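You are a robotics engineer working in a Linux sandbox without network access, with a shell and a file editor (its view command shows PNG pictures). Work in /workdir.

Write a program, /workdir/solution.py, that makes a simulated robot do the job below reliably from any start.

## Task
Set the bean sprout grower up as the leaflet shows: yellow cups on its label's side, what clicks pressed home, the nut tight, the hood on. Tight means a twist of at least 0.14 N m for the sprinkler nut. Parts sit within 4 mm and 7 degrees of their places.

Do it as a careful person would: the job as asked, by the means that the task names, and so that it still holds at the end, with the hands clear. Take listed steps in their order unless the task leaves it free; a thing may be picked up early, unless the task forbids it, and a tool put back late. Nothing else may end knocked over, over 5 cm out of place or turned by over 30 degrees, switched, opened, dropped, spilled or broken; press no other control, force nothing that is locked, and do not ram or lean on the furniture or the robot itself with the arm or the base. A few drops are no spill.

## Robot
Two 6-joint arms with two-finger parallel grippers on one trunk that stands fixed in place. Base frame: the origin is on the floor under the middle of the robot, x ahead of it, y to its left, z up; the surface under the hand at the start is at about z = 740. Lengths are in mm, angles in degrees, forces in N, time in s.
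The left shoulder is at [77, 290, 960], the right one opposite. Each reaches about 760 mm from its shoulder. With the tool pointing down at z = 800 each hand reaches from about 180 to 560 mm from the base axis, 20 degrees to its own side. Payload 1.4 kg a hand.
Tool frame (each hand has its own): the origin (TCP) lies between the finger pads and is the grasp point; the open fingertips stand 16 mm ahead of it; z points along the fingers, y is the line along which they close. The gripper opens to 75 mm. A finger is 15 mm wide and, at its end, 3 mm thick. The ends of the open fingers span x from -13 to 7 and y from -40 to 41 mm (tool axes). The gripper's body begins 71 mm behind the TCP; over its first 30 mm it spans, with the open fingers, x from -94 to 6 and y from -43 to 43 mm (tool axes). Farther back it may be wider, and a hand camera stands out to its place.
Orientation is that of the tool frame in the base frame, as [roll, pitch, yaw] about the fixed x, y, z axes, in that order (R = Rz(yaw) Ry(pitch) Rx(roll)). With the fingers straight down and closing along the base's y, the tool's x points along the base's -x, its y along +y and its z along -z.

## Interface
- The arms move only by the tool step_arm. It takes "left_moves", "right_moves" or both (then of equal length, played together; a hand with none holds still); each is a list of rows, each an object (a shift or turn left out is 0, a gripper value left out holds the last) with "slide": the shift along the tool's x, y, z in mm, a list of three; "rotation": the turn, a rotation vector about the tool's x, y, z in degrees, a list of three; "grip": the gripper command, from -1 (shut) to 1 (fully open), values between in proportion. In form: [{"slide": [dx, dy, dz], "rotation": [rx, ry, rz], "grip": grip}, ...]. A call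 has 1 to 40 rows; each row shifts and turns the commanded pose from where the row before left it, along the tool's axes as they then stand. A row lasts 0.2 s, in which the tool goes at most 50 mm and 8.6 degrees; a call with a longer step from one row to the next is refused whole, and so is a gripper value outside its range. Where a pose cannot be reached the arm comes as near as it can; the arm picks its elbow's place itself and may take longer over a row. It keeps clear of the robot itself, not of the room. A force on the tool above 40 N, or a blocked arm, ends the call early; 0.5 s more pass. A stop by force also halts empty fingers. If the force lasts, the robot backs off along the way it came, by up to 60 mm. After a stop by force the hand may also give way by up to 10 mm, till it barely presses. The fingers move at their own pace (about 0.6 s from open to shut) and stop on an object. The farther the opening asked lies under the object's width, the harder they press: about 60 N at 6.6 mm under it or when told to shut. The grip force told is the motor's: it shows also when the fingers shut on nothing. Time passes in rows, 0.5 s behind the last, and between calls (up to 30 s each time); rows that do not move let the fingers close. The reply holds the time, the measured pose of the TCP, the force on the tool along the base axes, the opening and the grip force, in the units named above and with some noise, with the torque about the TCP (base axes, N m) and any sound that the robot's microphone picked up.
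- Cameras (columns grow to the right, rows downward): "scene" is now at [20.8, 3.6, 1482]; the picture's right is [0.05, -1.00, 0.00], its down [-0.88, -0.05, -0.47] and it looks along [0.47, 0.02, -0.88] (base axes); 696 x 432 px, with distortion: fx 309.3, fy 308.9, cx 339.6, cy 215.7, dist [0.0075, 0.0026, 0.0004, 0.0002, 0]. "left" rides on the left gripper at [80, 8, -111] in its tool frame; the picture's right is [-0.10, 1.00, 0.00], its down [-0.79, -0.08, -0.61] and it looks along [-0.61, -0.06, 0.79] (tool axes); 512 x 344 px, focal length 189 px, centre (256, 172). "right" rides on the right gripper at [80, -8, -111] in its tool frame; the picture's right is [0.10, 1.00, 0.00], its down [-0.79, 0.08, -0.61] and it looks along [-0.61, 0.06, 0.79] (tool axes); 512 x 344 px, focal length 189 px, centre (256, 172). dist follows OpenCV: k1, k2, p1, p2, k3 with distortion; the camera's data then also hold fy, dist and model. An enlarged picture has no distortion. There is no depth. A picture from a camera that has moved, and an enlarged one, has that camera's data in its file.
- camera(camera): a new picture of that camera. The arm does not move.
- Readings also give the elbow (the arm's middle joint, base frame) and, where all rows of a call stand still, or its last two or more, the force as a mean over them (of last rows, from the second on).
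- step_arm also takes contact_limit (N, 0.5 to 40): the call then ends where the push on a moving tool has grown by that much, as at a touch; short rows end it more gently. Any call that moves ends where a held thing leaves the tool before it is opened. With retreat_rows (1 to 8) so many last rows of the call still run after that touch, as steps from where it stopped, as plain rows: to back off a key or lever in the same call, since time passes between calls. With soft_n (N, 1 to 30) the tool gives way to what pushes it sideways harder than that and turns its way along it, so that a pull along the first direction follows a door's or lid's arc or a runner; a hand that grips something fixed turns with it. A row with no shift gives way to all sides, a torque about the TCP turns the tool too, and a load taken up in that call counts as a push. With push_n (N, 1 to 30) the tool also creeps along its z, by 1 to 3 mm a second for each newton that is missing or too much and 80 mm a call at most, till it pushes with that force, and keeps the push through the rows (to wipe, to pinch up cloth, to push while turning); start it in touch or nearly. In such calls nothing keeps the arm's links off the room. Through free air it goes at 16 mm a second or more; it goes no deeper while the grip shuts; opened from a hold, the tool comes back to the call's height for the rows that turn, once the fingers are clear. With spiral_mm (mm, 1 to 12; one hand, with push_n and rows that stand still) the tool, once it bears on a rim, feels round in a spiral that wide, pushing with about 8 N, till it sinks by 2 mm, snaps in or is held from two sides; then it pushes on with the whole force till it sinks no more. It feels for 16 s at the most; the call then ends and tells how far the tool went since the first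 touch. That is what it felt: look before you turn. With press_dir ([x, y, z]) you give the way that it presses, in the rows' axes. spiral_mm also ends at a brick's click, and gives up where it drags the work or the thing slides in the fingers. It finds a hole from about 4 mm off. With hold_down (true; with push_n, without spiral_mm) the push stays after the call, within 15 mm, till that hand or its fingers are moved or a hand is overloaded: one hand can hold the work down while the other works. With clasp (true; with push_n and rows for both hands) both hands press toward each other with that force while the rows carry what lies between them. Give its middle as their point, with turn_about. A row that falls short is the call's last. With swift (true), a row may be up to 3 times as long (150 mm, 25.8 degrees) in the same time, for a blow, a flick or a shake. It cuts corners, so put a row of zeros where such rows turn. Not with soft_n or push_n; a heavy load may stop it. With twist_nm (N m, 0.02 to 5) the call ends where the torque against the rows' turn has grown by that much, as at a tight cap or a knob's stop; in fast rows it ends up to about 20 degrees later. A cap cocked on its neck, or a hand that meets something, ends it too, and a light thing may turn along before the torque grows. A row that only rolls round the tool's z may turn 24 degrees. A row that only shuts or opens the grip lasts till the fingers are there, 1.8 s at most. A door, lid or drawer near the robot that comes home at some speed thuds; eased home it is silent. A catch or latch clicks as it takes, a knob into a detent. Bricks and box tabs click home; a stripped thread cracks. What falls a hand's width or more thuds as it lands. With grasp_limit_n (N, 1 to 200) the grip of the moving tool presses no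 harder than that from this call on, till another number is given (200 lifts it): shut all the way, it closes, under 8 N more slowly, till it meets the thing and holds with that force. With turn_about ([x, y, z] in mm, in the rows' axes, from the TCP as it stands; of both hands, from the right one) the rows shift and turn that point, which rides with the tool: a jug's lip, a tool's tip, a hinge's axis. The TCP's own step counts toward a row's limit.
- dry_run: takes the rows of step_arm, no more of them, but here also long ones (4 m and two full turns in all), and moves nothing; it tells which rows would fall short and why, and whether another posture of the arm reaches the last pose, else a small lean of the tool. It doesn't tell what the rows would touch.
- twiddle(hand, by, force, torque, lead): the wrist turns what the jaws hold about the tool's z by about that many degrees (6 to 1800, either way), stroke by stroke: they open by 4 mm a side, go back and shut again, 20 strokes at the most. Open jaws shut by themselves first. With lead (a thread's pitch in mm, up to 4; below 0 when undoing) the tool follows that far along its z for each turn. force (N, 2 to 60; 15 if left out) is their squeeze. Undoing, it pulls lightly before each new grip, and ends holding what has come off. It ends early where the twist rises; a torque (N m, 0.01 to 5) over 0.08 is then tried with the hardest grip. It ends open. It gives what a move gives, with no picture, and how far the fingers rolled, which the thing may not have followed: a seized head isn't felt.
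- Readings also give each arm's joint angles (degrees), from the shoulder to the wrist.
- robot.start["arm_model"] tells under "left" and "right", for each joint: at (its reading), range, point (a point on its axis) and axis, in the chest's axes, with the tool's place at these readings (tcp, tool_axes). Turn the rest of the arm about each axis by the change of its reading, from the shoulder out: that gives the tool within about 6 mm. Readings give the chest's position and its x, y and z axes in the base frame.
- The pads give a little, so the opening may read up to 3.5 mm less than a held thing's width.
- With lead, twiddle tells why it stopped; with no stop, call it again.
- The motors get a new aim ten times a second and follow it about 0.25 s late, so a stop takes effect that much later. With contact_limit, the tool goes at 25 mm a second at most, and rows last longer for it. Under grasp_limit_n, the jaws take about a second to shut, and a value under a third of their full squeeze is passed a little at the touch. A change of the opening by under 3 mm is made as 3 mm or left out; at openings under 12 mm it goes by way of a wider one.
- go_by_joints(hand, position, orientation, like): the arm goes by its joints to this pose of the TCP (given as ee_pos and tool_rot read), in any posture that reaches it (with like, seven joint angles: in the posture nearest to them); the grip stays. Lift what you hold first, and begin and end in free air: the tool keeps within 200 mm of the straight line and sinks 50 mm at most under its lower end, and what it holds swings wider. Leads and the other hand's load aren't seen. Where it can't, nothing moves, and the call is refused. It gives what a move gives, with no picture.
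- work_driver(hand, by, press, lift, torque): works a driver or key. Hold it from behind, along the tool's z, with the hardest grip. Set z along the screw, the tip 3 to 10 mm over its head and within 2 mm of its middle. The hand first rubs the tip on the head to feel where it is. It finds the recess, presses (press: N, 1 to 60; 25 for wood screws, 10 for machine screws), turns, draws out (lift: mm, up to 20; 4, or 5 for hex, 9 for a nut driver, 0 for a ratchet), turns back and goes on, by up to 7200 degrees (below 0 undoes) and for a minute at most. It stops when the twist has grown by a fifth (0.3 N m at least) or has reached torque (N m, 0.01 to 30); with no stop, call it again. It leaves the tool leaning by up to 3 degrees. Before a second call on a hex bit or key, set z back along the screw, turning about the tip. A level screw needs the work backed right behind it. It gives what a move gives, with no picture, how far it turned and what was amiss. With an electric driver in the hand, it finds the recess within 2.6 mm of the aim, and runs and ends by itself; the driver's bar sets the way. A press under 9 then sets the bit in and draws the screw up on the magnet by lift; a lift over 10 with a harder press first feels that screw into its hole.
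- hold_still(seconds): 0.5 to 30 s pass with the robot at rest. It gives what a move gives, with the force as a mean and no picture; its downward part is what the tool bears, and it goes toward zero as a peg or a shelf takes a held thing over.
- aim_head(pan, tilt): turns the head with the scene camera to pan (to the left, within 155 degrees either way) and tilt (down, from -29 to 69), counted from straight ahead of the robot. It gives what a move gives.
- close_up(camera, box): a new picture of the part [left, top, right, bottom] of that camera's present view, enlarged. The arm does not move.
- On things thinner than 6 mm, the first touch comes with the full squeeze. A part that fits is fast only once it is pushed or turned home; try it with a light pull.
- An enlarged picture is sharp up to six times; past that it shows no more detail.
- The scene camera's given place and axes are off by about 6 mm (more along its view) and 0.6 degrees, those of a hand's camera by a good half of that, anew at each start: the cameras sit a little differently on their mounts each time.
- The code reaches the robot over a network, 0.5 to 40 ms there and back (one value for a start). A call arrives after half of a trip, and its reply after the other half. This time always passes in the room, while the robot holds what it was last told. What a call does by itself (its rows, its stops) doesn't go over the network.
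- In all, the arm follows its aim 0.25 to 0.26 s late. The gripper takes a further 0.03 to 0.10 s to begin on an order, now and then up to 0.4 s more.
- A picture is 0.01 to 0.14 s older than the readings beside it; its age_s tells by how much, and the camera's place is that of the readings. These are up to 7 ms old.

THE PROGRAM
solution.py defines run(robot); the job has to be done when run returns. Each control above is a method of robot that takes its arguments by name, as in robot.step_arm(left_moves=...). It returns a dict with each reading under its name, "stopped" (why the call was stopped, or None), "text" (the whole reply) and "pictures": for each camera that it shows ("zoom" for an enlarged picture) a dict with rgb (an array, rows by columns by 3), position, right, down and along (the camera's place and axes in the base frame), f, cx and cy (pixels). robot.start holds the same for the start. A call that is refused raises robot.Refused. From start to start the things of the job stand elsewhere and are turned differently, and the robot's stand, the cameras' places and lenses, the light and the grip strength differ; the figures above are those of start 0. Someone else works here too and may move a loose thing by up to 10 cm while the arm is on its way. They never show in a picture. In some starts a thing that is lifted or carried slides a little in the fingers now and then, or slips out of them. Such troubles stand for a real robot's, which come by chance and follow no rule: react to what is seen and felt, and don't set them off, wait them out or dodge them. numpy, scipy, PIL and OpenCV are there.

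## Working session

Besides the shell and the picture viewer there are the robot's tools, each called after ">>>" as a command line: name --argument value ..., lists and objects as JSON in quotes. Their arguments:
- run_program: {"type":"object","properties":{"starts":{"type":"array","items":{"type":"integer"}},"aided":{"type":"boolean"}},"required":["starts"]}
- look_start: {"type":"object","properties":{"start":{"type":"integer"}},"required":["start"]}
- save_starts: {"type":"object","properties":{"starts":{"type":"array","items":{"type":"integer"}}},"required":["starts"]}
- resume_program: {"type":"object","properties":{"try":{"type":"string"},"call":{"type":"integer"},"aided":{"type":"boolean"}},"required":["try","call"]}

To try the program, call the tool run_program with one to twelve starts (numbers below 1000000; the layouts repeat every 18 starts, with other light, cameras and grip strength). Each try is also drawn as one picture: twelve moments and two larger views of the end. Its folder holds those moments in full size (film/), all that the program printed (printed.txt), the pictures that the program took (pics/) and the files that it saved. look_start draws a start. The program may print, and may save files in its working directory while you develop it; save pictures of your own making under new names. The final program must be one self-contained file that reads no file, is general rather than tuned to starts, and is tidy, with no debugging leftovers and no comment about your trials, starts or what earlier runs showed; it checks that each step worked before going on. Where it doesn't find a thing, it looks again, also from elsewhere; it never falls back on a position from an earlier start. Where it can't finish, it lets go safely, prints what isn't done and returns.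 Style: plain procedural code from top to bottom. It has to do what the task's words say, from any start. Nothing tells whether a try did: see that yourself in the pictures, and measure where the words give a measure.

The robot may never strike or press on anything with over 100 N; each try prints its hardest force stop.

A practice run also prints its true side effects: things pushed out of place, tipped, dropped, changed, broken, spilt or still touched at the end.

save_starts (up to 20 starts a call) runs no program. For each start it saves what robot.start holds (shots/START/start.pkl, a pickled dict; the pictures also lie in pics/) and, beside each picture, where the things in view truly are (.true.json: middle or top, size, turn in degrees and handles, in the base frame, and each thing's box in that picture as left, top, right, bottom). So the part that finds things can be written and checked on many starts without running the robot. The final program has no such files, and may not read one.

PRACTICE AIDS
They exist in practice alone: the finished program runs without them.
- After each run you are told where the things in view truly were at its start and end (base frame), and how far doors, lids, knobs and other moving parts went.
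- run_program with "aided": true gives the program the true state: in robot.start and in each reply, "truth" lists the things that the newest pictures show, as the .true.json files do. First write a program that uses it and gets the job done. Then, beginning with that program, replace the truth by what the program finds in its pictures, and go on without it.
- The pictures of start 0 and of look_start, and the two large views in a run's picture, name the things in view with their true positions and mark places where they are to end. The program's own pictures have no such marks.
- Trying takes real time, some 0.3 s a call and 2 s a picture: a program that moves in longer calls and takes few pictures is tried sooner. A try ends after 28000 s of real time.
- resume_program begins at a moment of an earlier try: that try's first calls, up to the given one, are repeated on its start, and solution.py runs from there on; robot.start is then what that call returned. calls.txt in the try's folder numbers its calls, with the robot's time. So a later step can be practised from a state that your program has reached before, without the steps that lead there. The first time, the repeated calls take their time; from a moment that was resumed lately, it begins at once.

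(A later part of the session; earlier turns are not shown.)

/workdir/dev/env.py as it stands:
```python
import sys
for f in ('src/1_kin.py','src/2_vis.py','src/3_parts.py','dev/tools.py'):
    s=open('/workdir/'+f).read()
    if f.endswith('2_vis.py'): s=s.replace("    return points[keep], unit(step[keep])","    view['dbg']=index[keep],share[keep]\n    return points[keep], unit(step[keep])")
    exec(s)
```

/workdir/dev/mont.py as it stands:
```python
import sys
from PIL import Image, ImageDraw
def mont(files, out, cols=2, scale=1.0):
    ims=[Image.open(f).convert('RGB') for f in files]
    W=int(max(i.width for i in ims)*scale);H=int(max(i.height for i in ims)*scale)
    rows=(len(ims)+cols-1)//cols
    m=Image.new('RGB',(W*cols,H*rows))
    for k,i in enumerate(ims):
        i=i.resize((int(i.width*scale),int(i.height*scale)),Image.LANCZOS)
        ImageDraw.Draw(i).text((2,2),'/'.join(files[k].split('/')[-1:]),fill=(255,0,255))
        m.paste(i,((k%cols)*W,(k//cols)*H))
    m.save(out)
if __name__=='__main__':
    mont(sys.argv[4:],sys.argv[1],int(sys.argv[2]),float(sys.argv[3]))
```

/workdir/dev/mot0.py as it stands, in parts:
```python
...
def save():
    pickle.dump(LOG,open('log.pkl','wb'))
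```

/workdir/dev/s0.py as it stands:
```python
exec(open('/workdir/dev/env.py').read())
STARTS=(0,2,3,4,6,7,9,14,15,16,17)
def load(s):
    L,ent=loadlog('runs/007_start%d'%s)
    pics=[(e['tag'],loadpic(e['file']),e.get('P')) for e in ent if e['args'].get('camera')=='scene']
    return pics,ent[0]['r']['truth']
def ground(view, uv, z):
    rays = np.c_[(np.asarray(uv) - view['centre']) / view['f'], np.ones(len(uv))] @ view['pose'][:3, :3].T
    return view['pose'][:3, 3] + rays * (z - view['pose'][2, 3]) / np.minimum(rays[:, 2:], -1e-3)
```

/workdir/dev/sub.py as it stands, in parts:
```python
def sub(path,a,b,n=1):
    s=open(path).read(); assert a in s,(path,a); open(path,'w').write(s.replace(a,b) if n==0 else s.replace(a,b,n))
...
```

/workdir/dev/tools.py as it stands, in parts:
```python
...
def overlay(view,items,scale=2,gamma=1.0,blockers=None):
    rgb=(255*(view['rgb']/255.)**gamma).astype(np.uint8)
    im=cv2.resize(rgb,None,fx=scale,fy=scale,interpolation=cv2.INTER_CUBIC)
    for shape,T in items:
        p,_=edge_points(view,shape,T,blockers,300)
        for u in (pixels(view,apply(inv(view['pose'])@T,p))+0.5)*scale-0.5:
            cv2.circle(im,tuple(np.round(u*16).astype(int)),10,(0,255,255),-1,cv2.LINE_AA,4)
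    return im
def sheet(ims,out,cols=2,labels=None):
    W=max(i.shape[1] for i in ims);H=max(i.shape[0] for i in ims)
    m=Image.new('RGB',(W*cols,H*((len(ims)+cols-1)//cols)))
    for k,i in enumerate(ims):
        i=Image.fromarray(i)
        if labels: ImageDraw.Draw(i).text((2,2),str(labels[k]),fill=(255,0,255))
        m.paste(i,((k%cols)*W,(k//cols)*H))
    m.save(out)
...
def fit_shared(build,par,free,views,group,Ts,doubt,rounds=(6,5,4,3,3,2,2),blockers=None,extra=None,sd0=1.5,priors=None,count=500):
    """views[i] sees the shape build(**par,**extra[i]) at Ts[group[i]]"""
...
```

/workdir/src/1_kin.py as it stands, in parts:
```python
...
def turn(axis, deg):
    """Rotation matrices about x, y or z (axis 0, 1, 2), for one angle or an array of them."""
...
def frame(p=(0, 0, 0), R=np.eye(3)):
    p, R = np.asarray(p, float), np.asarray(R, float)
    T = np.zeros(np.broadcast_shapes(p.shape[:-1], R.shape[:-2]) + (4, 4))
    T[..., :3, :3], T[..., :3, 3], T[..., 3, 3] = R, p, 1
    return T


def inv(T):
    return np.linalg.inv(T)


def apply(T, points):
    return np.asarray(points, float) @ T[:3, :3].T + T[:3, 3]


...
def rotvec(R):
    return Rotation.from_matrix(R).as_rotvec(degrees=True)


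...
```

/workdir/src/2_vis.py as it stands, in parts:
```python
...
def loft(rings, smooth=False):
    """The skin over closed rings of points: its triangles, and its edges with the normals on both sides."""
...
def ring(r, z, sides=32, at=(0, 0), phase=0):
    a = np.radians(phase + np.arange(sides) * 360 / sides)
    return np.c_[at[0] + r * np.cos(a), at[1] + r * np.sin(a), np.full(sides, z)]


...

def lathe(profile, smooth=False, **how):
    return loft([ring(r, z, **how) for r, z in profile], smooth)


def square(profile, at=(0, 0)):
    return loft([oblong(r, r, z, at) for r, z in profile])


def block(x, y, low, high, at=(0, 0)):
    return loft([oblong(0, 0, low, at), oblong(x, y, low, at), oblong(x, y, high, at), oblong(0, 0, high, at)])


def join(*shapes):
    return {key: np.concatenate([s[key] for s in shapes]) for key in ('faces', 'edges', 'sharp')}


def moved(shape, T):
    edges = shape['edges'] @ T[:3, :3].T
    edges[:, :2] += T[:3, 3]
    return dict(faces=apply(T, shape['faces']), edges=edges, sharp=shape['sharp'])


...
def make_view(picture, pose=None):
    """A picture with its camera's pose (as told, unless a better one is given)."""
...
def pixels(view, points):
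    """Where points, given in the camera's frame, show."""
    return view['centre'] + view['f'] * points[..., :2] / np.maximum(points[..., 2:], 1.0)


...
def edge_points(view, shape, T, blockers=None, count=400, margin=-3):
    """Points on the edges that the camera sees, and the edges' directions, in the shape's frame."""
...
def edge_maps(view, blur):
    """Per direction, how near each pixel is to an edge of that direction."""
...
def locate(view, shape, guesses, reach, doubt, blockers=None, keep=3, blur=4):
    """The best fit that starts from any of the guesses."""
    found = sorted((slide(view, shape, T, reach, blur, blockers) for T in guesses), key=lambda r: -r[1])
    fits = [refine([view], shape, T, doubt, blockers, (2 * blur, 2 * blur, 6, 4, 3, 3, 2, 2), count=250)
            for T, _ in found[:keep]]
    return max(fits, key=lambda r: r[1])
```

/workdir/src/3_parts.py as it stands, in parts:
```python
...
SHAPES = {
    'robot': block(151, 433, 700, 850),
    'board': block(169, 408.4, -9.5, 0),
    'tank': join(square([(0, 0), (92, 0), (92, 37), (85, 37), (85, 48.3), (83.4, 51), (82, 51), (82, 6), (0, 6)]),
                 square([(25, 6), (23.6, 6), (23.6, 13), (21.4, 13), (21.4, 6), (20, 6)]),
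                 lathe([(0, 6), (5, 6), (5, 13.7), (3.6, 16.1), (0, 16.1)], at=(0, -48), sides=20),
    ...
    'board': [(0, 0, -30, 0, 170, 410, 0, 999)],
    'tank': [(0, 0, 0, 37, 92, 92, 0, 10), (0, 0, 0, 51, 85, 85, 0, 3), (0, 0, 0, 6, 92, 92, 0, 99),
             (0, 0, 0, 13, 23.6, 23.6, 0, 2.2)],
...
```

```bash
cd /workdir && ls runs/007_start2 runs/007_start2/pics && cat shots/2/pics/000_scene.true.json | head -c 5000; python3 dev/mont.py /tmp/a.png 2 1 runs/007_start2/pics/004_scene.png runs/007_start16/pics/004_scene.png runs/007_start7/pics/004_scene.png runs/007_start15/pics/004_scene.png
```

```text
runs/007_start2:
calls.txt
film
film.png
log.pkl
pics
printed.txt
solution.py

runs/007_start2/pics:
000_left.json
000_left.png
000_right.json
000_right.png
000_scene.json
000_scene.png
004_scene.json
004_scene.png
005_zoom.json
005_zoom.png
006_zoom.json
006_zoom.png
007_zoom.json
007_zoom.png
008_zoom.json
008_zoom.png
009_zoom.json
009_zoom.png
010_zoom.json
010_zoom.png
011_zoom.json
011_zoom.png
012_zoom.json
012_zoom.png
013_zoom.json
013_zoom.png
014_zoom.json
014_zoom.png
015_zoom.json
015_zoom.png
016_zoom.json
016_zoom.png
017_zoom.json
017_zoom.png
018_zoom.json
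018_zoom.png
019_zoom.json
019_zoom.png
020_zoom.json
020_zoom.png
021_zoom.json
021_zoom.png
022_zoom.json
022_zoom.png
023_zoom.json
023_zoom.png
027_zoom.json
027_zoom.png
028_zoom.json
028_zoom.png
029_zoom.json
029_zoom.png
031_zoom.json
031_zoom.png
032_zoom.json
032_zoom.png
033_zoom.json
033_zoom.png
038_zoom.json
038_zoom.png
042_zoom.json
042_zoom.png
043_zoom.json
043_zoom.png
044_zoom.json
044_zoom.png
046_zoom.json
046_zoom.png
047_zoom.json
047_zoom.png
048_zoom.json
048_zoom.png
{"time_s": 0.0, "things": [{"name": "cup deck", "centre": [430.0, 275.0, 764.0], "size": [159.0, 159.0, 30.0], "yaw": -90.0, "tilt": 0, "foot_top_z": [749.0, 779.0], "box": [243, 152, 311, 206]}, {"name": "soybean cup", "centre": [248.0, 512.0, 767.0], "size": [58.0, 58.0, 55.0], "yaw": 109.0, "tilt": 0, "foot_top_z": [740.0, 795.0], "box": [161, 205, 188, 230]}, {"name": "bean weight", "centre": [190.0, 109.0, 762.0], "size": [46.0, 46.0, 31.0], "yaw": -10.0, "tilt": 20, "foot_top_z": [738.0, 785.0], "box": [308, 256, 326, 268]}, {"name": "soybean cup", "centre": [290.0, -107.0, 776.0], "size": [58.0, 58.0, 55.0], "yaw": -90.0, "tilt": 0, "foot_top_z": [749.0, 804.0], "box": [394, 226, 420, 253]}, {"name": "bean weight", "centre": [207.0, -115.0, 764.0], "size": [46.0, 46.0, 31.0], "yaw": 30.0, "tilt": 0, "foot_top_z": [749.0, 780.0], "box": [395, 266, 414, 283]}, {"name": "mung bean cup", "centre": [255.0, -200.0, 776.0], "size": [58.0, 58.0, 55.0], "yaw": -90.0, "tilt": 0, "foot_top_z": [749.0, 804.0], "box": [429, 246, 458, 272]}, {"name": "bean weight", "centre": [206.0, 38.0, 764.0], "size": [46.0, 46.0, 31.0], "yaw": -160.0, "tilt": 0, "foot_top_z": [749.0, 780.0], "box": [336, 256, 353, 272]}, {"name": "mung bean cup", "centre": [255.0, 238.0, 776.0], "size": [58.0, 58.0, 55.0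], "yaw": 104.0, "tilt": 0, "foot_top_z": [749.0, 804.0], "box": [259, 217, 285, 244]}, {"name": "bean weight", "centre": [255.0, -26.0, 764.0], "size": [46.0, 46.0, 31.0], "yaw": -90.0, "tilt": 0, "foot_top_z": [749.0, 780.0], "box": [363, 242, 381, 259]}, {"name": "sprinkler cross", "centre": [255.0, -305.0, 762.0], "size": [90.0, 90.0, 10.0], "yaw": -90.0, "tilt": 0, "foot_top_z": [757.0, 767.0], "box": [464, 250, 503, 287]}, {"name": "smoked hood", "centre": [430.0, -172.0, 813.0], "size": [181.0, 181.0, 129.0], "yaw": -90.0, "tilt": 0, "foot_top_z": [749.0, 878.0], "box": [396, 156, 481, 236]}, {"name": "drain cap", "centre": [378.0, -436.0, 751.0], "size": [22.0, 22.0, 20.0], "yaw": 41.0, "tilt": 90, "foot_top_z": [736.0, 766.0], "box": [525, 228, 538, 238]}, {"name": "water pump", "centre": [276.0, 320.0, 764.0], "size": [40.0, 40.0, 30.0], "yaw": -8.0, "tilt": 0, "foot_top_z": [749.0, 779.0], "box": [235, 212, 257, 231]}, {"name": "riser pipe", "centre": [400.0, 412.0, 802.0], "size": [16.0, 16.0, 107.0], "yaw": -90.0, "tilt": 0, "foot_top_z": [749.0, 856.0]}, {"name": "sprinkler nut", "centre": [447.0, -303.0, 756.0], "size": [30.0, 30.0, 15.0], "yaw": 75.0, "tilt": 0, "foot_top_z": [749.0, 764.0], "box": [474, 196, 486, 207]}, {"name": "grey sprouter board", "centre": [370.0, 50.0, 754.0], "size": [820.0, 340.0, 29.0], "yaw": -90.0, "tilt": 0, "foot_top_z": [740.0, 769.0], "box": [189, 146, 504, 296]}]}
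```

View /tmp/a.png

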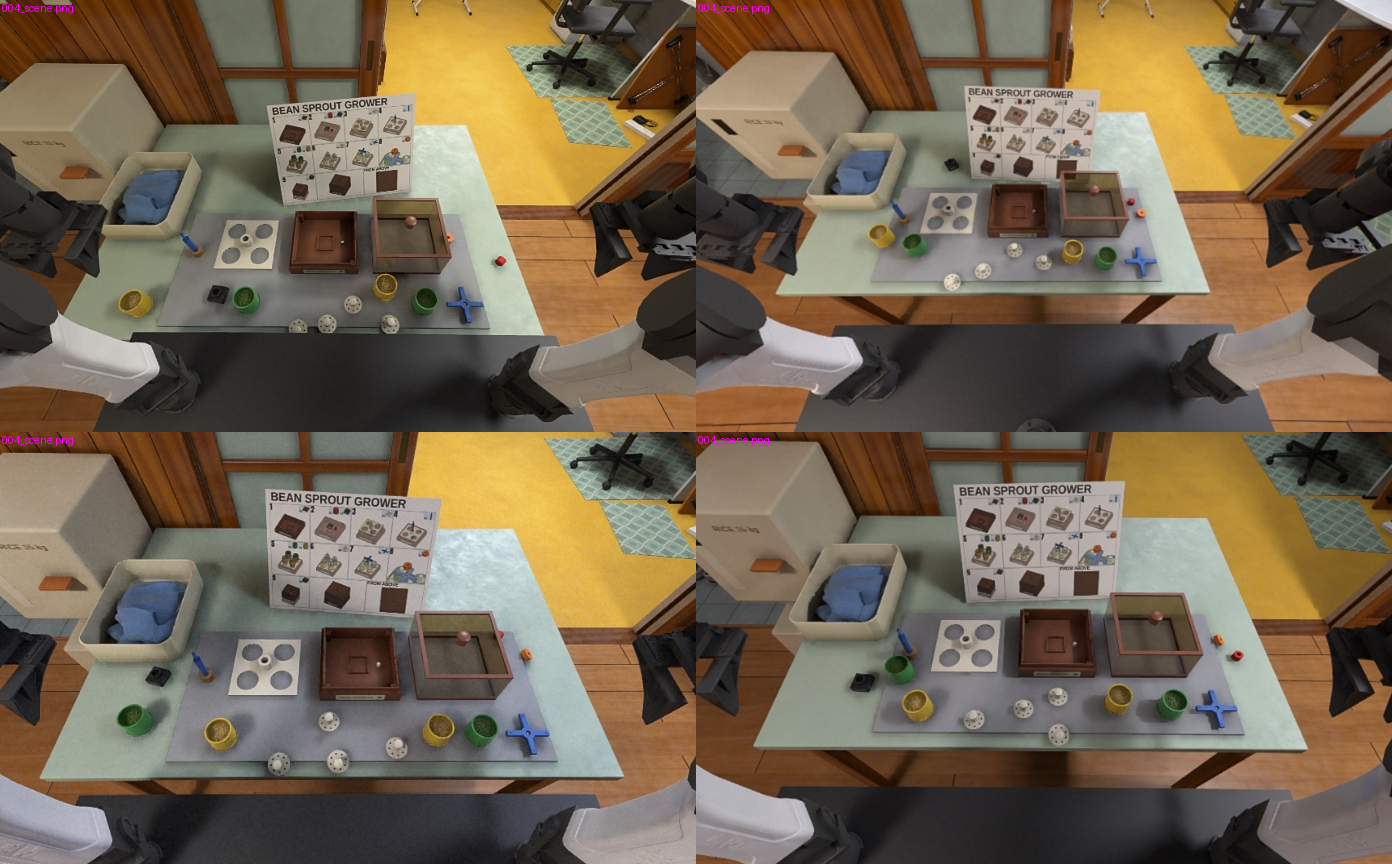

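```bash
cd /workdir && cat > /tmp/b.py <<'EOF'
exec(open('/workdir/dev/s0.py').read())
FIX=pickle.load(open('dev/fix2.pkl','rb'))
pics,truth=load(7)
tiles=[make_view(p) for t,p,_ in pics if t=='tile']
im=tiles[0]['rgb']
Image.fromarray(cv2.resize(im,None,fx=2,fy=2,interpolation=cv2.INTER_CUBIC)).save('/tmp/a.png')
print([ (v['f'],v['centre'],v['size']) for v in tiles])
print(open('runs/007_start7/printed.txt').read()[:1500])
EOF
python3 /tmp/b.py
```

```text
[(608.0, array([558.2, 153.1]), array([696, 434])), (608.4, array([138.8, 153.1]), array([696, 434]))]
```

View /tmp/a.png

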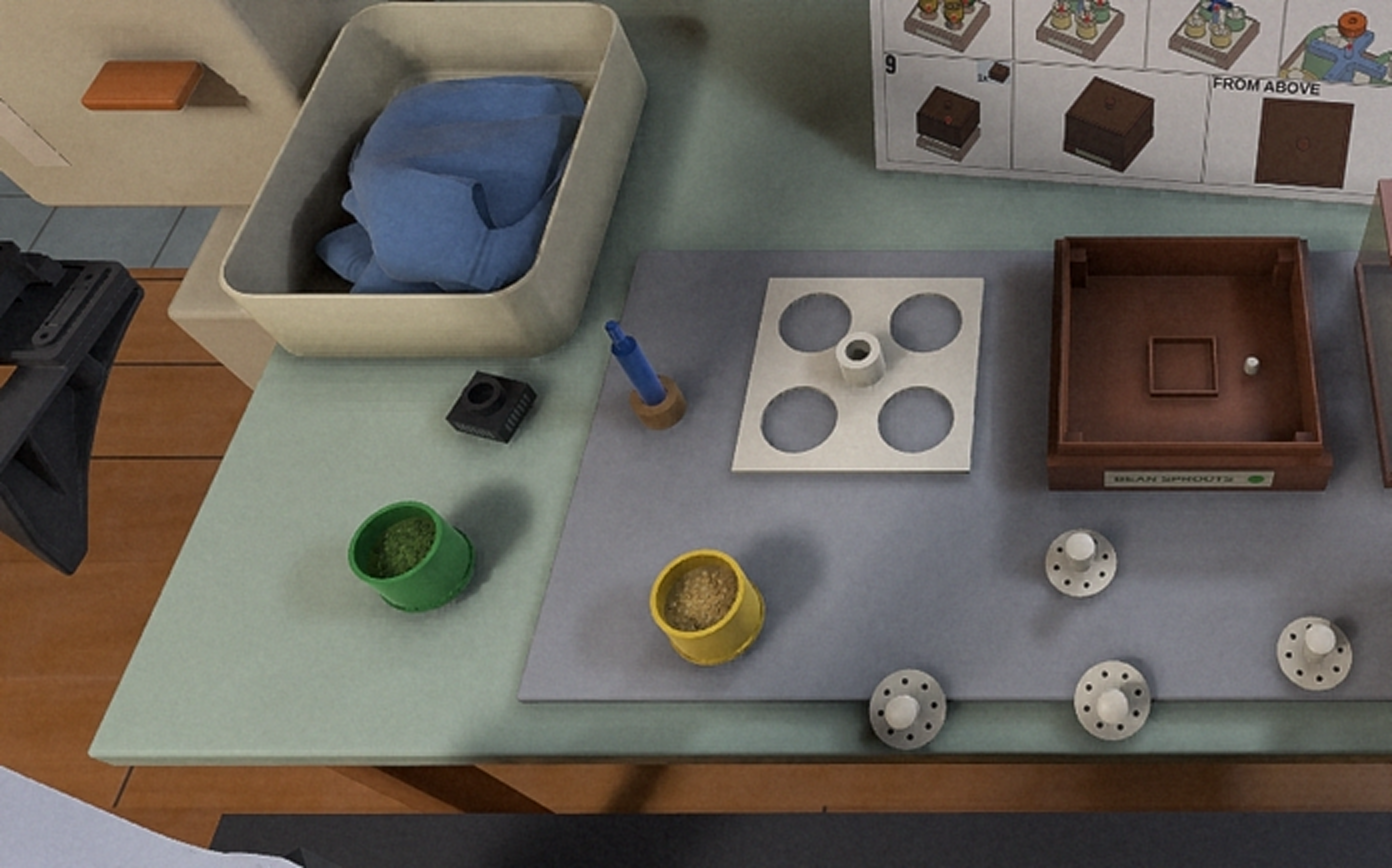

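```bash
cd /workdir && cat > /tmp/b.py <<'EOF'
exec(open('/workdir/dev/s0.py').read())
FIX=pickle.load(open('dev/fix2.pkl','rb'))
pics,truth=load(7)
fix=FIX[7][0]
B=[t for t in truth if t['name']=='riser pipe'][0]['centre']; B=np.array([B[0]-30,B[1]-362,749]);print(B)
v=[make_view(p) for t,p,_ in pics if t=='tile'][0]; v['pose']=fix@v['pose']
g=lambda uv,z: (ground(v,np.array(uv)/2,z)-[B[0],B[1],0])
print('foot',g([(290,357),(540,357),(590,290),(645,95)],740))
for z in (820,840,860,880): print('rim',z,g([(245,295),(495,295),(222,272),(540,255),(620,20),(590,3),(380,3),(345,30)],z).round(0).tolist())
print('table',g([(90,752),(275,345),(1300,757)],740))
print('leaf',g([(877,168),(1370,203)],740))
v=make_view(pics[0][1]); v['pose']=fix@v['pose']
g=lambda uv,z: (ground(v,np.array(uv),z)-[B[0],B[1],0])
print('table',g([(42,345),(623,343),(513,97),(155,96)],740))
print('leaf',g([(270,174),(425,184)],740)); 
for z in (980,1000,1020,1040): print(z,g([(265,56),(441,66)],z).round(0).tolist())
EOF
python3 /tmp/b.py
```

```text
[420. -50. 749.]
foot [[ 77.87 642.3  740.  ]
 [ 77.93 462.39 740.  ]
 [137.14 440.68 740.  ]
 [338.33 443.06 740.  ]]
rim 820 [[77.0, 627.0, 820.0], [77.0, 461.0, 820.0], [95.0, 650.0, 820.0], [110.0, 440.0, 820.0], [342.0, 438.0, 820.0], [362.0, 467.0, 820.0], [361.0, 634.0, 820.0], [330.0, 651.0, 820.0]]
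rim 840 [[63.0, 610.0, 840.0], [63.0, 449.0, 840.0], [81.0, 632.0, 840.0], [95.0, 428.0, 840.0], [320.0, 427.0, 840.0], [339.0, 454.0, 840.0], [339.0, 617.0, 840.0], [309.0, 633.0, 840.0]]
rim 860 [[49.0, 593.0, 860.0], [49.0, 437.0, 860.0], [66.0, 614.0, 860.0], [80.0, 417.0, 860.0], [298.0, 415.0, 860.0], [316.0, 442.0, 860.0], [316.0, 599.0, 860.0], [287.0, 615.0, 860.0]]
rim 880 [[35.0, 575.0, 880.0], [35.0, 424.0, 880.0], [52.0, 596.0, 880.0], [65.0, 405.0, 880.0], [276.0, 403.0, 880.0], [294.0, 429.0, 880.0], [294.0, 582.0, 880.0], [265.0, 597.0, 880.0]]
table [[-198.19  655.44  740.  ]
 [  88.14  657.06  740.  ]
 [-202.    -62.25  740.  ]]
leaf [[ 257.67  238.82  740.  ]
 [ 221.77 -154.91  740.  ]]
table [[-200.11  655.37  740.  ]
 [-197.67 -540.55  740.  ]
 [ 604.09 -539.12  740.  ]
 [ 605.39  660.48  740.  ]]
leaf [[ 262.16  239.03  740.  ]
 [ 226.55 -190.11  740.  ]]
980 [[446.0, 234.0, 980.0], [405.0, -205.0, 980.0]]
1000 [[413.0, 227.0, 1000.0], [374.0, -195.0, 1000.0]]
1020 [[380.0, 219.0, 1020.0], [342.0, -185.0, 1020.0]]
1040 [[347.0, 212.0, 1040.0], [311.0, -175.0, 1040.0]]
```

```bash
cd /workdir && cat > dev/s4.py <<'EOF'
exec(open('/workdir/dev/s0.py').read())
FIX=pickle.load(open('dev/fix2.pkl','rb'))
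def rounded(x,y,r,z):
    return np.concatenate([ring(r,z,16,(a*(x-r),b*(y-r)),90*k)[:5] for k,(a,b) in enumerate(((1,1),(-1,1),(-1,-1),(1,-1)))])
def basket(x,y,r,h,w,t): return loft([rounded(x-t,y-t,r,0),rounded(x,y,r,h),rounded(x-w,y-w,r-w,h),rounded(x-w-t,y-w-t,r-w,3)])
def leaflet(w,l,a): return moved(block(1,w,0,l),frame(R=turn(1,a)))
def table(x,y,t): return block(x,y,-t,0)
views=[];Bs=[]
for s in STARTS:
    pics,truth=load(s); fix=FIX[s][0]
    B=[t for t in truth if t['name']=='riser pipe'][0]['centre']; Bs.append(np.array([B[0]-30,B[1]-362,740]))
    v=make_view(pics[0][1]); v['pose']=fix@v['pose']; views.append(v)
ims=[]
for name,build,par,at in (('basket',basket,dict(x=141,y=105,r=28,h=80,w=4,t=0),(218,545,0)),('leaflet',leaflet,dict(w=215,l=320,a=35),(225,30,0)),('table',table,dict(x=401,y=599,t=20),(203,59,0))):
    Ts=[]
    for v,B in zip(views,Bs):
        T,sc,_=locate(v,build(**par),[frame(B+at,turn(2,a)) for a in range(-12,13,3)],70 if name=='leaflet' else 25,[10,10,10,.05,.05,2],blur=3)
        T[:3,3]=ground(v,pixels(v,apply(inv(v['pose']),T[None,:3,3])),740)[0]; Ts.append(T)
    par,Ts=fit_shared(build,par,list(par),views,range(len(views)),Ts,[10,10,.2,.01,.01,2],rounds=(6,6,5,4,3,3,2,2),sd0=5)
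    print(name,[( (T[:2,3]-B[:2]).round(0).tolist(), round(rotvec(T[:3,:3])[2],1)) for T,B in zip(Ts,Bs)])
    ims.append([(build(**par),T) for T in Ts])
sheet([overlay(views[k],[i[k] for i in ims],1) for k in (0,3,4,9)],'/tmp/a.png')
EOF
python3 dev/s4.py
```

```text
x=143.20(0.53) y=107.04(0.41) r=23.71(0.89) h=81.18(2.17) w=-0.13(0.35) t=-0.10(0.39) score 0.81 min 0.71
basket [([220.0, 550.0], np.float64(-0.3)), ([220.0, 550.0], np.float64(-0.2)), ([220.0, 550.0], np.float64(-0.4)), ([221.0, 551.0], np.float64(-0.1)), ([220.0, 550.0], np.float64(-0.4)), ([220.0, 550.0], np.float64(-0.3)), ([221.0, 549.0], np.float64(-0.3)), ([220.0, 550.0], np.float64(-0.3)), ([221.0, 550.0], np.float64(-0.1)), ([221.0, 551.0], np.float64(-0.3)), ([221.0, 550.0], np.float64(-0.4))]
w=208.03(0.38) l=312.02(0.28) a=29.55(0.43) score 0.68 min 0.41
leaflet [([219.0, 24.0], np.float64(-1.1)), ([184.0, 58.0], np.float64(0.3)), ([215.0, 54.0], np.float64(-5.7)), ([228.0, -15.0], np.float64(4.2)), ([209.0, -3.0], np.float64(-5.4)), ([222.0, 30.0], np.float64(-5.3)), ([209.0, -18.0], np.float64(4.4)), ([187.0, -22.0], np.float64(-2.9)), ([206.0, 36.0], np.float64(2.9)), ([192.0, -34.0], np.float64(-2.7)), ([191.0, 54.0], np.float64(5.8))]
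x=403.91(0.27) y=600.30(0.22) t=-0.03(0.33) score 0.68 min 0.54
table [([205.0, 60.0], np.float64(-0.0)), ([231.0, 60.0], np.float64(0.0)), ([221.0, 60.0], np.float64(-0.0)), ([221.0, 60.0], np.float64(-0.0)), ([203.0, 60.0], np.float64(0.1)), ([204.0, 60.0], np.float64(-0.0)), ([221.0, 59.0], np.float64(-0.0)), ([204.0, 60.0], np.float64(0.0)), ([203.0, 60.0], np.float64(0.1)), ([203.0, 60.0], np.float64(0.1)), ([203.0, 60.0], np.float64(0.1))]
```

View /tmp/a.png

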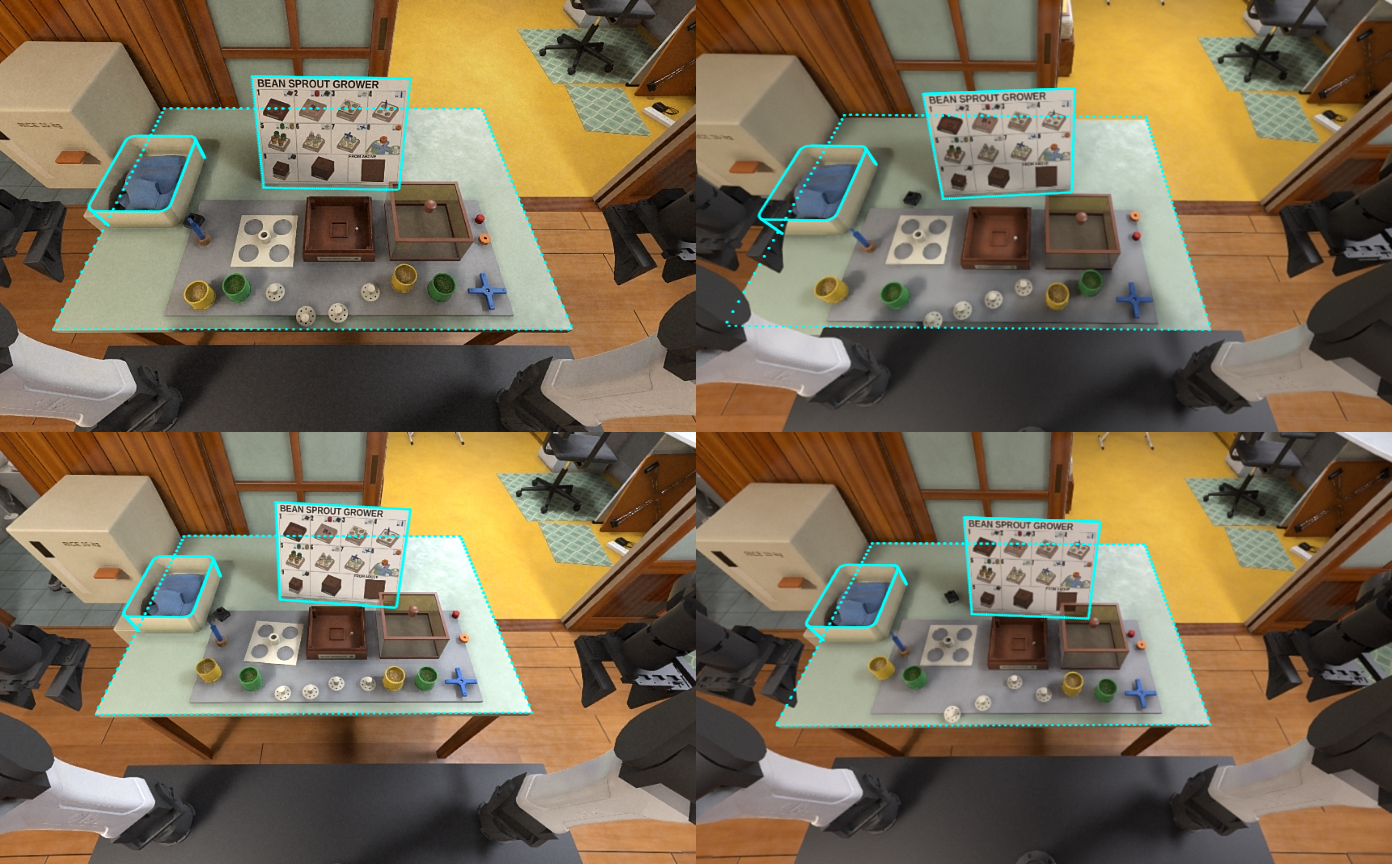

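```bash
cd /workdir && cat > /tmp/e.py <<'EOF'
exec(open('/workdir/dev/sub.py').read())
sub('src/2_vis.py', '''def lathe(profile''', '''def rounded(x, y, r, z):
    corners = ((1, 1), (-1, 1), (-1, -1), (1, -1))
    return np.concatenate([ring(r, z, 16, (a * (x - r), b * (y - r)), 90 * k)[:5] for k, (a, b) in enumerate(corners)])


def lathe(profile''')
sub('src/3_parts.py', """    'tank': join(square([(0, 0)""", """    'basket': loft([rounded(142 - inset, 106 - inset, 25 - inset, z) for inset, z in ((20, 0), (0, 0), (0, 80), (3, 80), (3, 3))]),
    'leaflet': block(1, 208, 0, 312),
    'tank': join(square([(0, 0)""")
sub('src/3_parts.py', """    'tank': [(0, 0, 0, 37""", """    'basket': [(0, 0, 0, 82, 143, 107, 24, 999)],
    'leaflet': [(20, 0, 0, 312, 22, 210, 0, 99)],
    'peg': [(0, 0, -9, 12, 4.5, 4.5, 4.5, 99)],
    'tank': [(0, 0, 0, 37""")
EOF
cat dev/sub.py; python3 /tmp/e.py
cat > dev/s5.py <<'EOF'
exec(open('/workdir/dev/s0.py').read())
import time
def lattice(xs, ys, z):
    return np.stack(np.meshgrid(xs, ys, z, indexing='ij'), -1).reshape(-1, 3).astype(float)
def sweep(view, kind, height, turns, count, blockers=None):
    spots, scores = lattice(np.arange(230, 860, 8), np.arange(-700, 701, 8), height), []
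    spots = np.float32(spots)
    C = np.float32(inv(view['pose']))
    for R in turns:
        points, directions = edge_points(view, SHAPES[kind], frame([500, 0, height], R), count=70, margin=999)
        seen = (spots @ C[:3, :3].T + C[:3, 3])[:, None] + np.float32(points @ R.T) @ C[:3, :3].T
        along = np.float32(directions @ R.T) @ C[:3, :3].T
        tangent = along[:, :2] * seen[..., 2:] - seen[..., :2] * along[:, 2:]
        direction = np.round(np.arctan2(tangent[..., 0], -tangent[..., 1]) * 12 / np.pi).astype(int) % 12
        at = np.clip(pixels(view, seen) + 1.5, 0, view['size'] + 1).astype(int)
        scores.append(edge_maps(view, 3)[direction, at[..., 1], at[..., 0]].mean(1))
    best, which, found = np.max(scores, 0), np.argmax(scores, 0), []
    for _ in range(count):
        k = best.argmax()
        found.append((frame(spots[k], turns[which[k]]),best[k]))
        best[np.linalg.norm(spots - spots[k], axis=1) < 40] = -9
    return found
for s in STARTS:
    pics,truth=load(s); lens=make_view(pics[0][1])
    B=[t for t in truth if t['name']=='riser pipe'][0]['centre']; B=np.array([B[0]-30,B[1]-362,749])
    print('start',s)
    for kind,z,turns in (('board',749,turn(2,np.arange(-14,15,2))),('basket',740,turn(2,np.arange(0,180,6))),('leaflet',740,turn(2,np.arange(-30,31,3))@turn(1,29.5)),
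                         ('tank',749,turn(2,np.arange(0,90,6))),('hood',749,turn(2,np.arange(0,90,6))),('deck',749,turn(2,np.arange(0,90,6)))):
        t0=time.time(); f=sweep(lens,kind,z,turns,3)
        print('  %-8s'%kind,' | '.join('%4d %4d %4d %.2f'%(*(T[:2,3]-B[:2]),np.degrees(np.arctan2(T[1,0],T[0,0])),c) for T,c in f),'%.1fs'%(time.time()-t0))
EOF
python3 dev/s5.py
```

```text
def sub(path,a,b,n=1):
    s=open(path).read(); assert a in s,(path,a); open(path,'w').write(s.replace(a,b) if n==0 else s.replace(a,b,n))
def swap(path,name,new):
    """replace a top-level def"""
    import re
    s=open(path).read(); m=re.search(r'^def %s\(.*?(?=^\S|\Z)'%name,s,re.S|re.M)
    m=re.search(r'^def %s\([^\n]*\n(?:(?:[ \t][^\n]*)?\n)*'%name,s,re.M); assert m,name
    open(path,'w').write(s[:m.start()]+(new.strip('\n')+'\n\n\n' if new.strip() else '')+s[m.end():])
start 0
  board      -6  -12    0 0.41 |   -6 -132    0 0.41 |  -46  252    0 0.41 1.1s
  basket    218  556    0 0.43 |  122 -228    0 0.33 |  178  524   90 0.33 1.9s
  leaflet   226   28    0 0.43 |  370  116    0 0.36 |  370   60    0 0.36 1.4s
  tank       50    4    0 0.45 |   34 -212    0 0.32 |   90 -244   84 0.30 0.7s
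  hood       58 -228    0 0.48 |   66    4    0 0.31 |   58 -164    0 0.31 0.9s
  deck       26  204    0 0.55 |   34  116    6 0.26 |   50 -236    0 0.25 1.0s
start 2
  board     -20  -14    0 0.42 |  -20 -134    0 0.41 |  -12   42    0 0.39 1.1s
  basket    220  538    0 0.40 |   84 -198   90 0.36 |  364 -398  174 0.32 1.9s
  leaflet   220  -78    9 0.47 |  228 -182    6 0.30 |  212  -38    9 0.30 1.4s
  tank       60   -6    0 0.43 |   36 -222    0 0.34 | -100 -270    0 0.30 0.7s
  hood       60 -230    0 0.49 |   60 -182    0 0.31 |   76   -6    0 0.30 0.9s
  deck       60  218    0 0.57 | -108 -214    0 0.27 |  396   98   18 0.25 1.0s
start 3
  board      -4 -124    0 0.42 |   -4   52    0 0.42 |   -4  100    0 0.41 1.0s
  basket    236  564    0 0.43 |   28 -588    0 0.31 |  -36 -220    0 0.31 1.8s
  leaflet   244   68   -6 0.43 |  388  156  -12 0.34 |  244  108   -6 0.32 1.3s
  tank       68    4    0 0.43 |   44 -204    0 0.32 |   68   60   84 0.26 0.7s
  hood       76 -220    0 0.48 |   84   12    0 0.31 |   76 -164    0 0.31 0.9s
  deck       76  236    0 0.55 |   76  164    6 0.26 |  -92 -284   84 0.25 0.9s
start 4
  board       4    8    0 0.41 |    4 -120   -2 0.40 |    4 -336   -2 0.39 1.0s
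  basket    244  560    0 0.37 |  300   40   90 0.32 |   92 -176   90 0.31 1.8s
  leaflet   244   -8    3 0.47 |  388   48    0 0.33 |  388  104   -3 0.33 1.3s
  tank       68    8    0 0.39 |   52 -208    0 0.32 |  100 -216   84 0.31 0.7s
  hood       68 -216    0 0.49 |   76 -168    0 0.31 |   28 -216    0 0.29 0.9s
  deck       76  232    0 0.55 |  -92 -152   84 0.26 |   84  152    6 0.25 1.0s
start 6
  board     -42  252    0 0.42 |  -42 -116    0 0.42 |   -2    4    0 0.41 1.0s
  basket    214  564    0 0.44 | -106  492    0 0.32 |  -66 -572    0 0.32 1.9s
  leaflet   198   12   -6 0.42 |  334   20    0 0.31 |  182 -100   -6 0.30 1.4s
  tank       54   12    0 0.39 |  102 -228    0 0.31 |   14   12    0 0.29 0.8s
  hood       54 -212    0 0.53 |  142 -220   84 0.34 |   62 -260    6 0.32 0.9s
  deck       30  204   84 0.54 |   54 -220    0 0.26 |  126 -220    0 0.26 1.0s
start 7
  board     -38 -122    0 0.44 |  -46  254    0 0.44 |  -38   38    0 0.42 1.1s
  basket    210  550    0 0.46 |   58   -2   90 0.32 |  210  510    0 0.31 1.9s
  leaflet   210   38   -6 0.44 |  354  118    3 0.32 |  354   54   -6 0.30 1.4s
  tank       50    6    0 0.47 |   26 -202    0 0.35 |  266 -106   84 0.32 0.7s
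  hood       50 -218    0 0.51 |   50 -162    0 0.32 |   50 -258    0 0.29 0.9s
  deck       50  230    0 0.57 |  138  230    0 0.23 |   50  150    0 0.23 1.0s
start 9
  board      -4    0    0 0.44 |  -20  240    0 0.42 |  -20  104    0 0.42 1.0s
  basket    212  552    0 0.45 |  484  120    6 0.32 |   68    0   90 0.30 1.8s
  leaflet   204  -16    6 0.43 |  220 -128    6 0.31 |  340  104    9 0.31 1.4s
  tank       52    0    0 0.43 |   36 -200    0 0.35 |  -28    8    0 0.29 0.7s
  hood       60 -216    0 0.48 |   60 -176    0 0.34 |   12 -216    0 0.29 0.9s
  deck       60  224    0 0.52 | -108  208   84 0.25 | -108 -176   84 0.24 1.0s
start 14
  board     -38  254    0 0.44 |  -38 -114    0 0.42 |  -38   46    0 0.40 1.1s
  basket    226  558    0 0.47 | -118 -218   90 0.32 |  -86 -370    0 0.32 2.0s
  leaflet   186  -66   -3 0.48 |  178 -130   -3 0.35 |  178 -178   -3 0.34 1.4s
  tank       58    6    0 0.46 |   34 -202    0 0.31 |   98 -242   84 0.30 0.7s
  hood       58 -218    0 0.48 |   58 -170    0 0.29 |  114 -210    6 0.27 0.9s
  deck       58  230    0 0.55 |   66  318   84 0.23 |   66  150    6 0.23 1.0s
start 15
  board     -32  246    0 0.47 |  -32 -122    0 0.42 |  -32   -2    0 0.40 1.1s
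  basket    224  550    0 0.45 |  -56 -218    0 0.31 |  232  510    0 0.30 1.9s
  leaflet   208   30    3 0.44 |  360  134   -3 0.36 |  360   70   -3 0.35 1.4s
  tank       56   -2    0 0.43 |   96 -250   84 0.32 |   96   -2    0 0.29 0.8s
  hood       56 -226    0 0.48 |   56 -162    6 0.31 |   64 -274    6 0.30 0.9s
  deck       64  222    0 0.54 |   72  142    6 0.25 |   48 -234   84 0.22 1.0s
start 16
  board    -112 -126    0 0.46 | -112    2    0 0.44 |  -32  258    0 0.43 1.1s
  basket    232  562    0 0.39 |  128 -222    0 0.33 |  -96 -230   90 0.33 1.9s
  leaflet   200  -30   -3 0.48 |  368  106    3 0.31 |  208   74   -3 0.31 1.4s
  tank       64   10    0 0.38 |  104 -230    0 0.31 |   56  -46   84 0.28 0.7s
  hood       64 -222    0 0.51 |  144 -222   84 0.30 |   64 -174    0 0.29 0.9s
  deck       64  234    0 0.50 |  128 -222    0 0.25 |   56 -222   84 0.25 1.0s
start 17
  board     -48  226    0 0.40 |  -56 -134    0 0.39 |  -48  330    0 0.39 1.0s
  basket    216  522    0 0.44 |   64 -206   90 0.33 |  264  -30   84 0.31 1.9s
  leaflet   192  -86    9 0.47 |  208 -198    9 0.33 |  200 -158    9 0.33 1.4s
  tank       40  -14    0 0.42 |  264 -262   84 0.30 |   72 -254   84 0.30 0.7s
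  hood       40 -238    0 0.51 |   40 -190    0 0.33 |  120 -246   84 0.32 1.0s
  deck       48  210    0 0.52 |   32 -238   84 0.24 |   96 -238    6 0.23 1.0s
```

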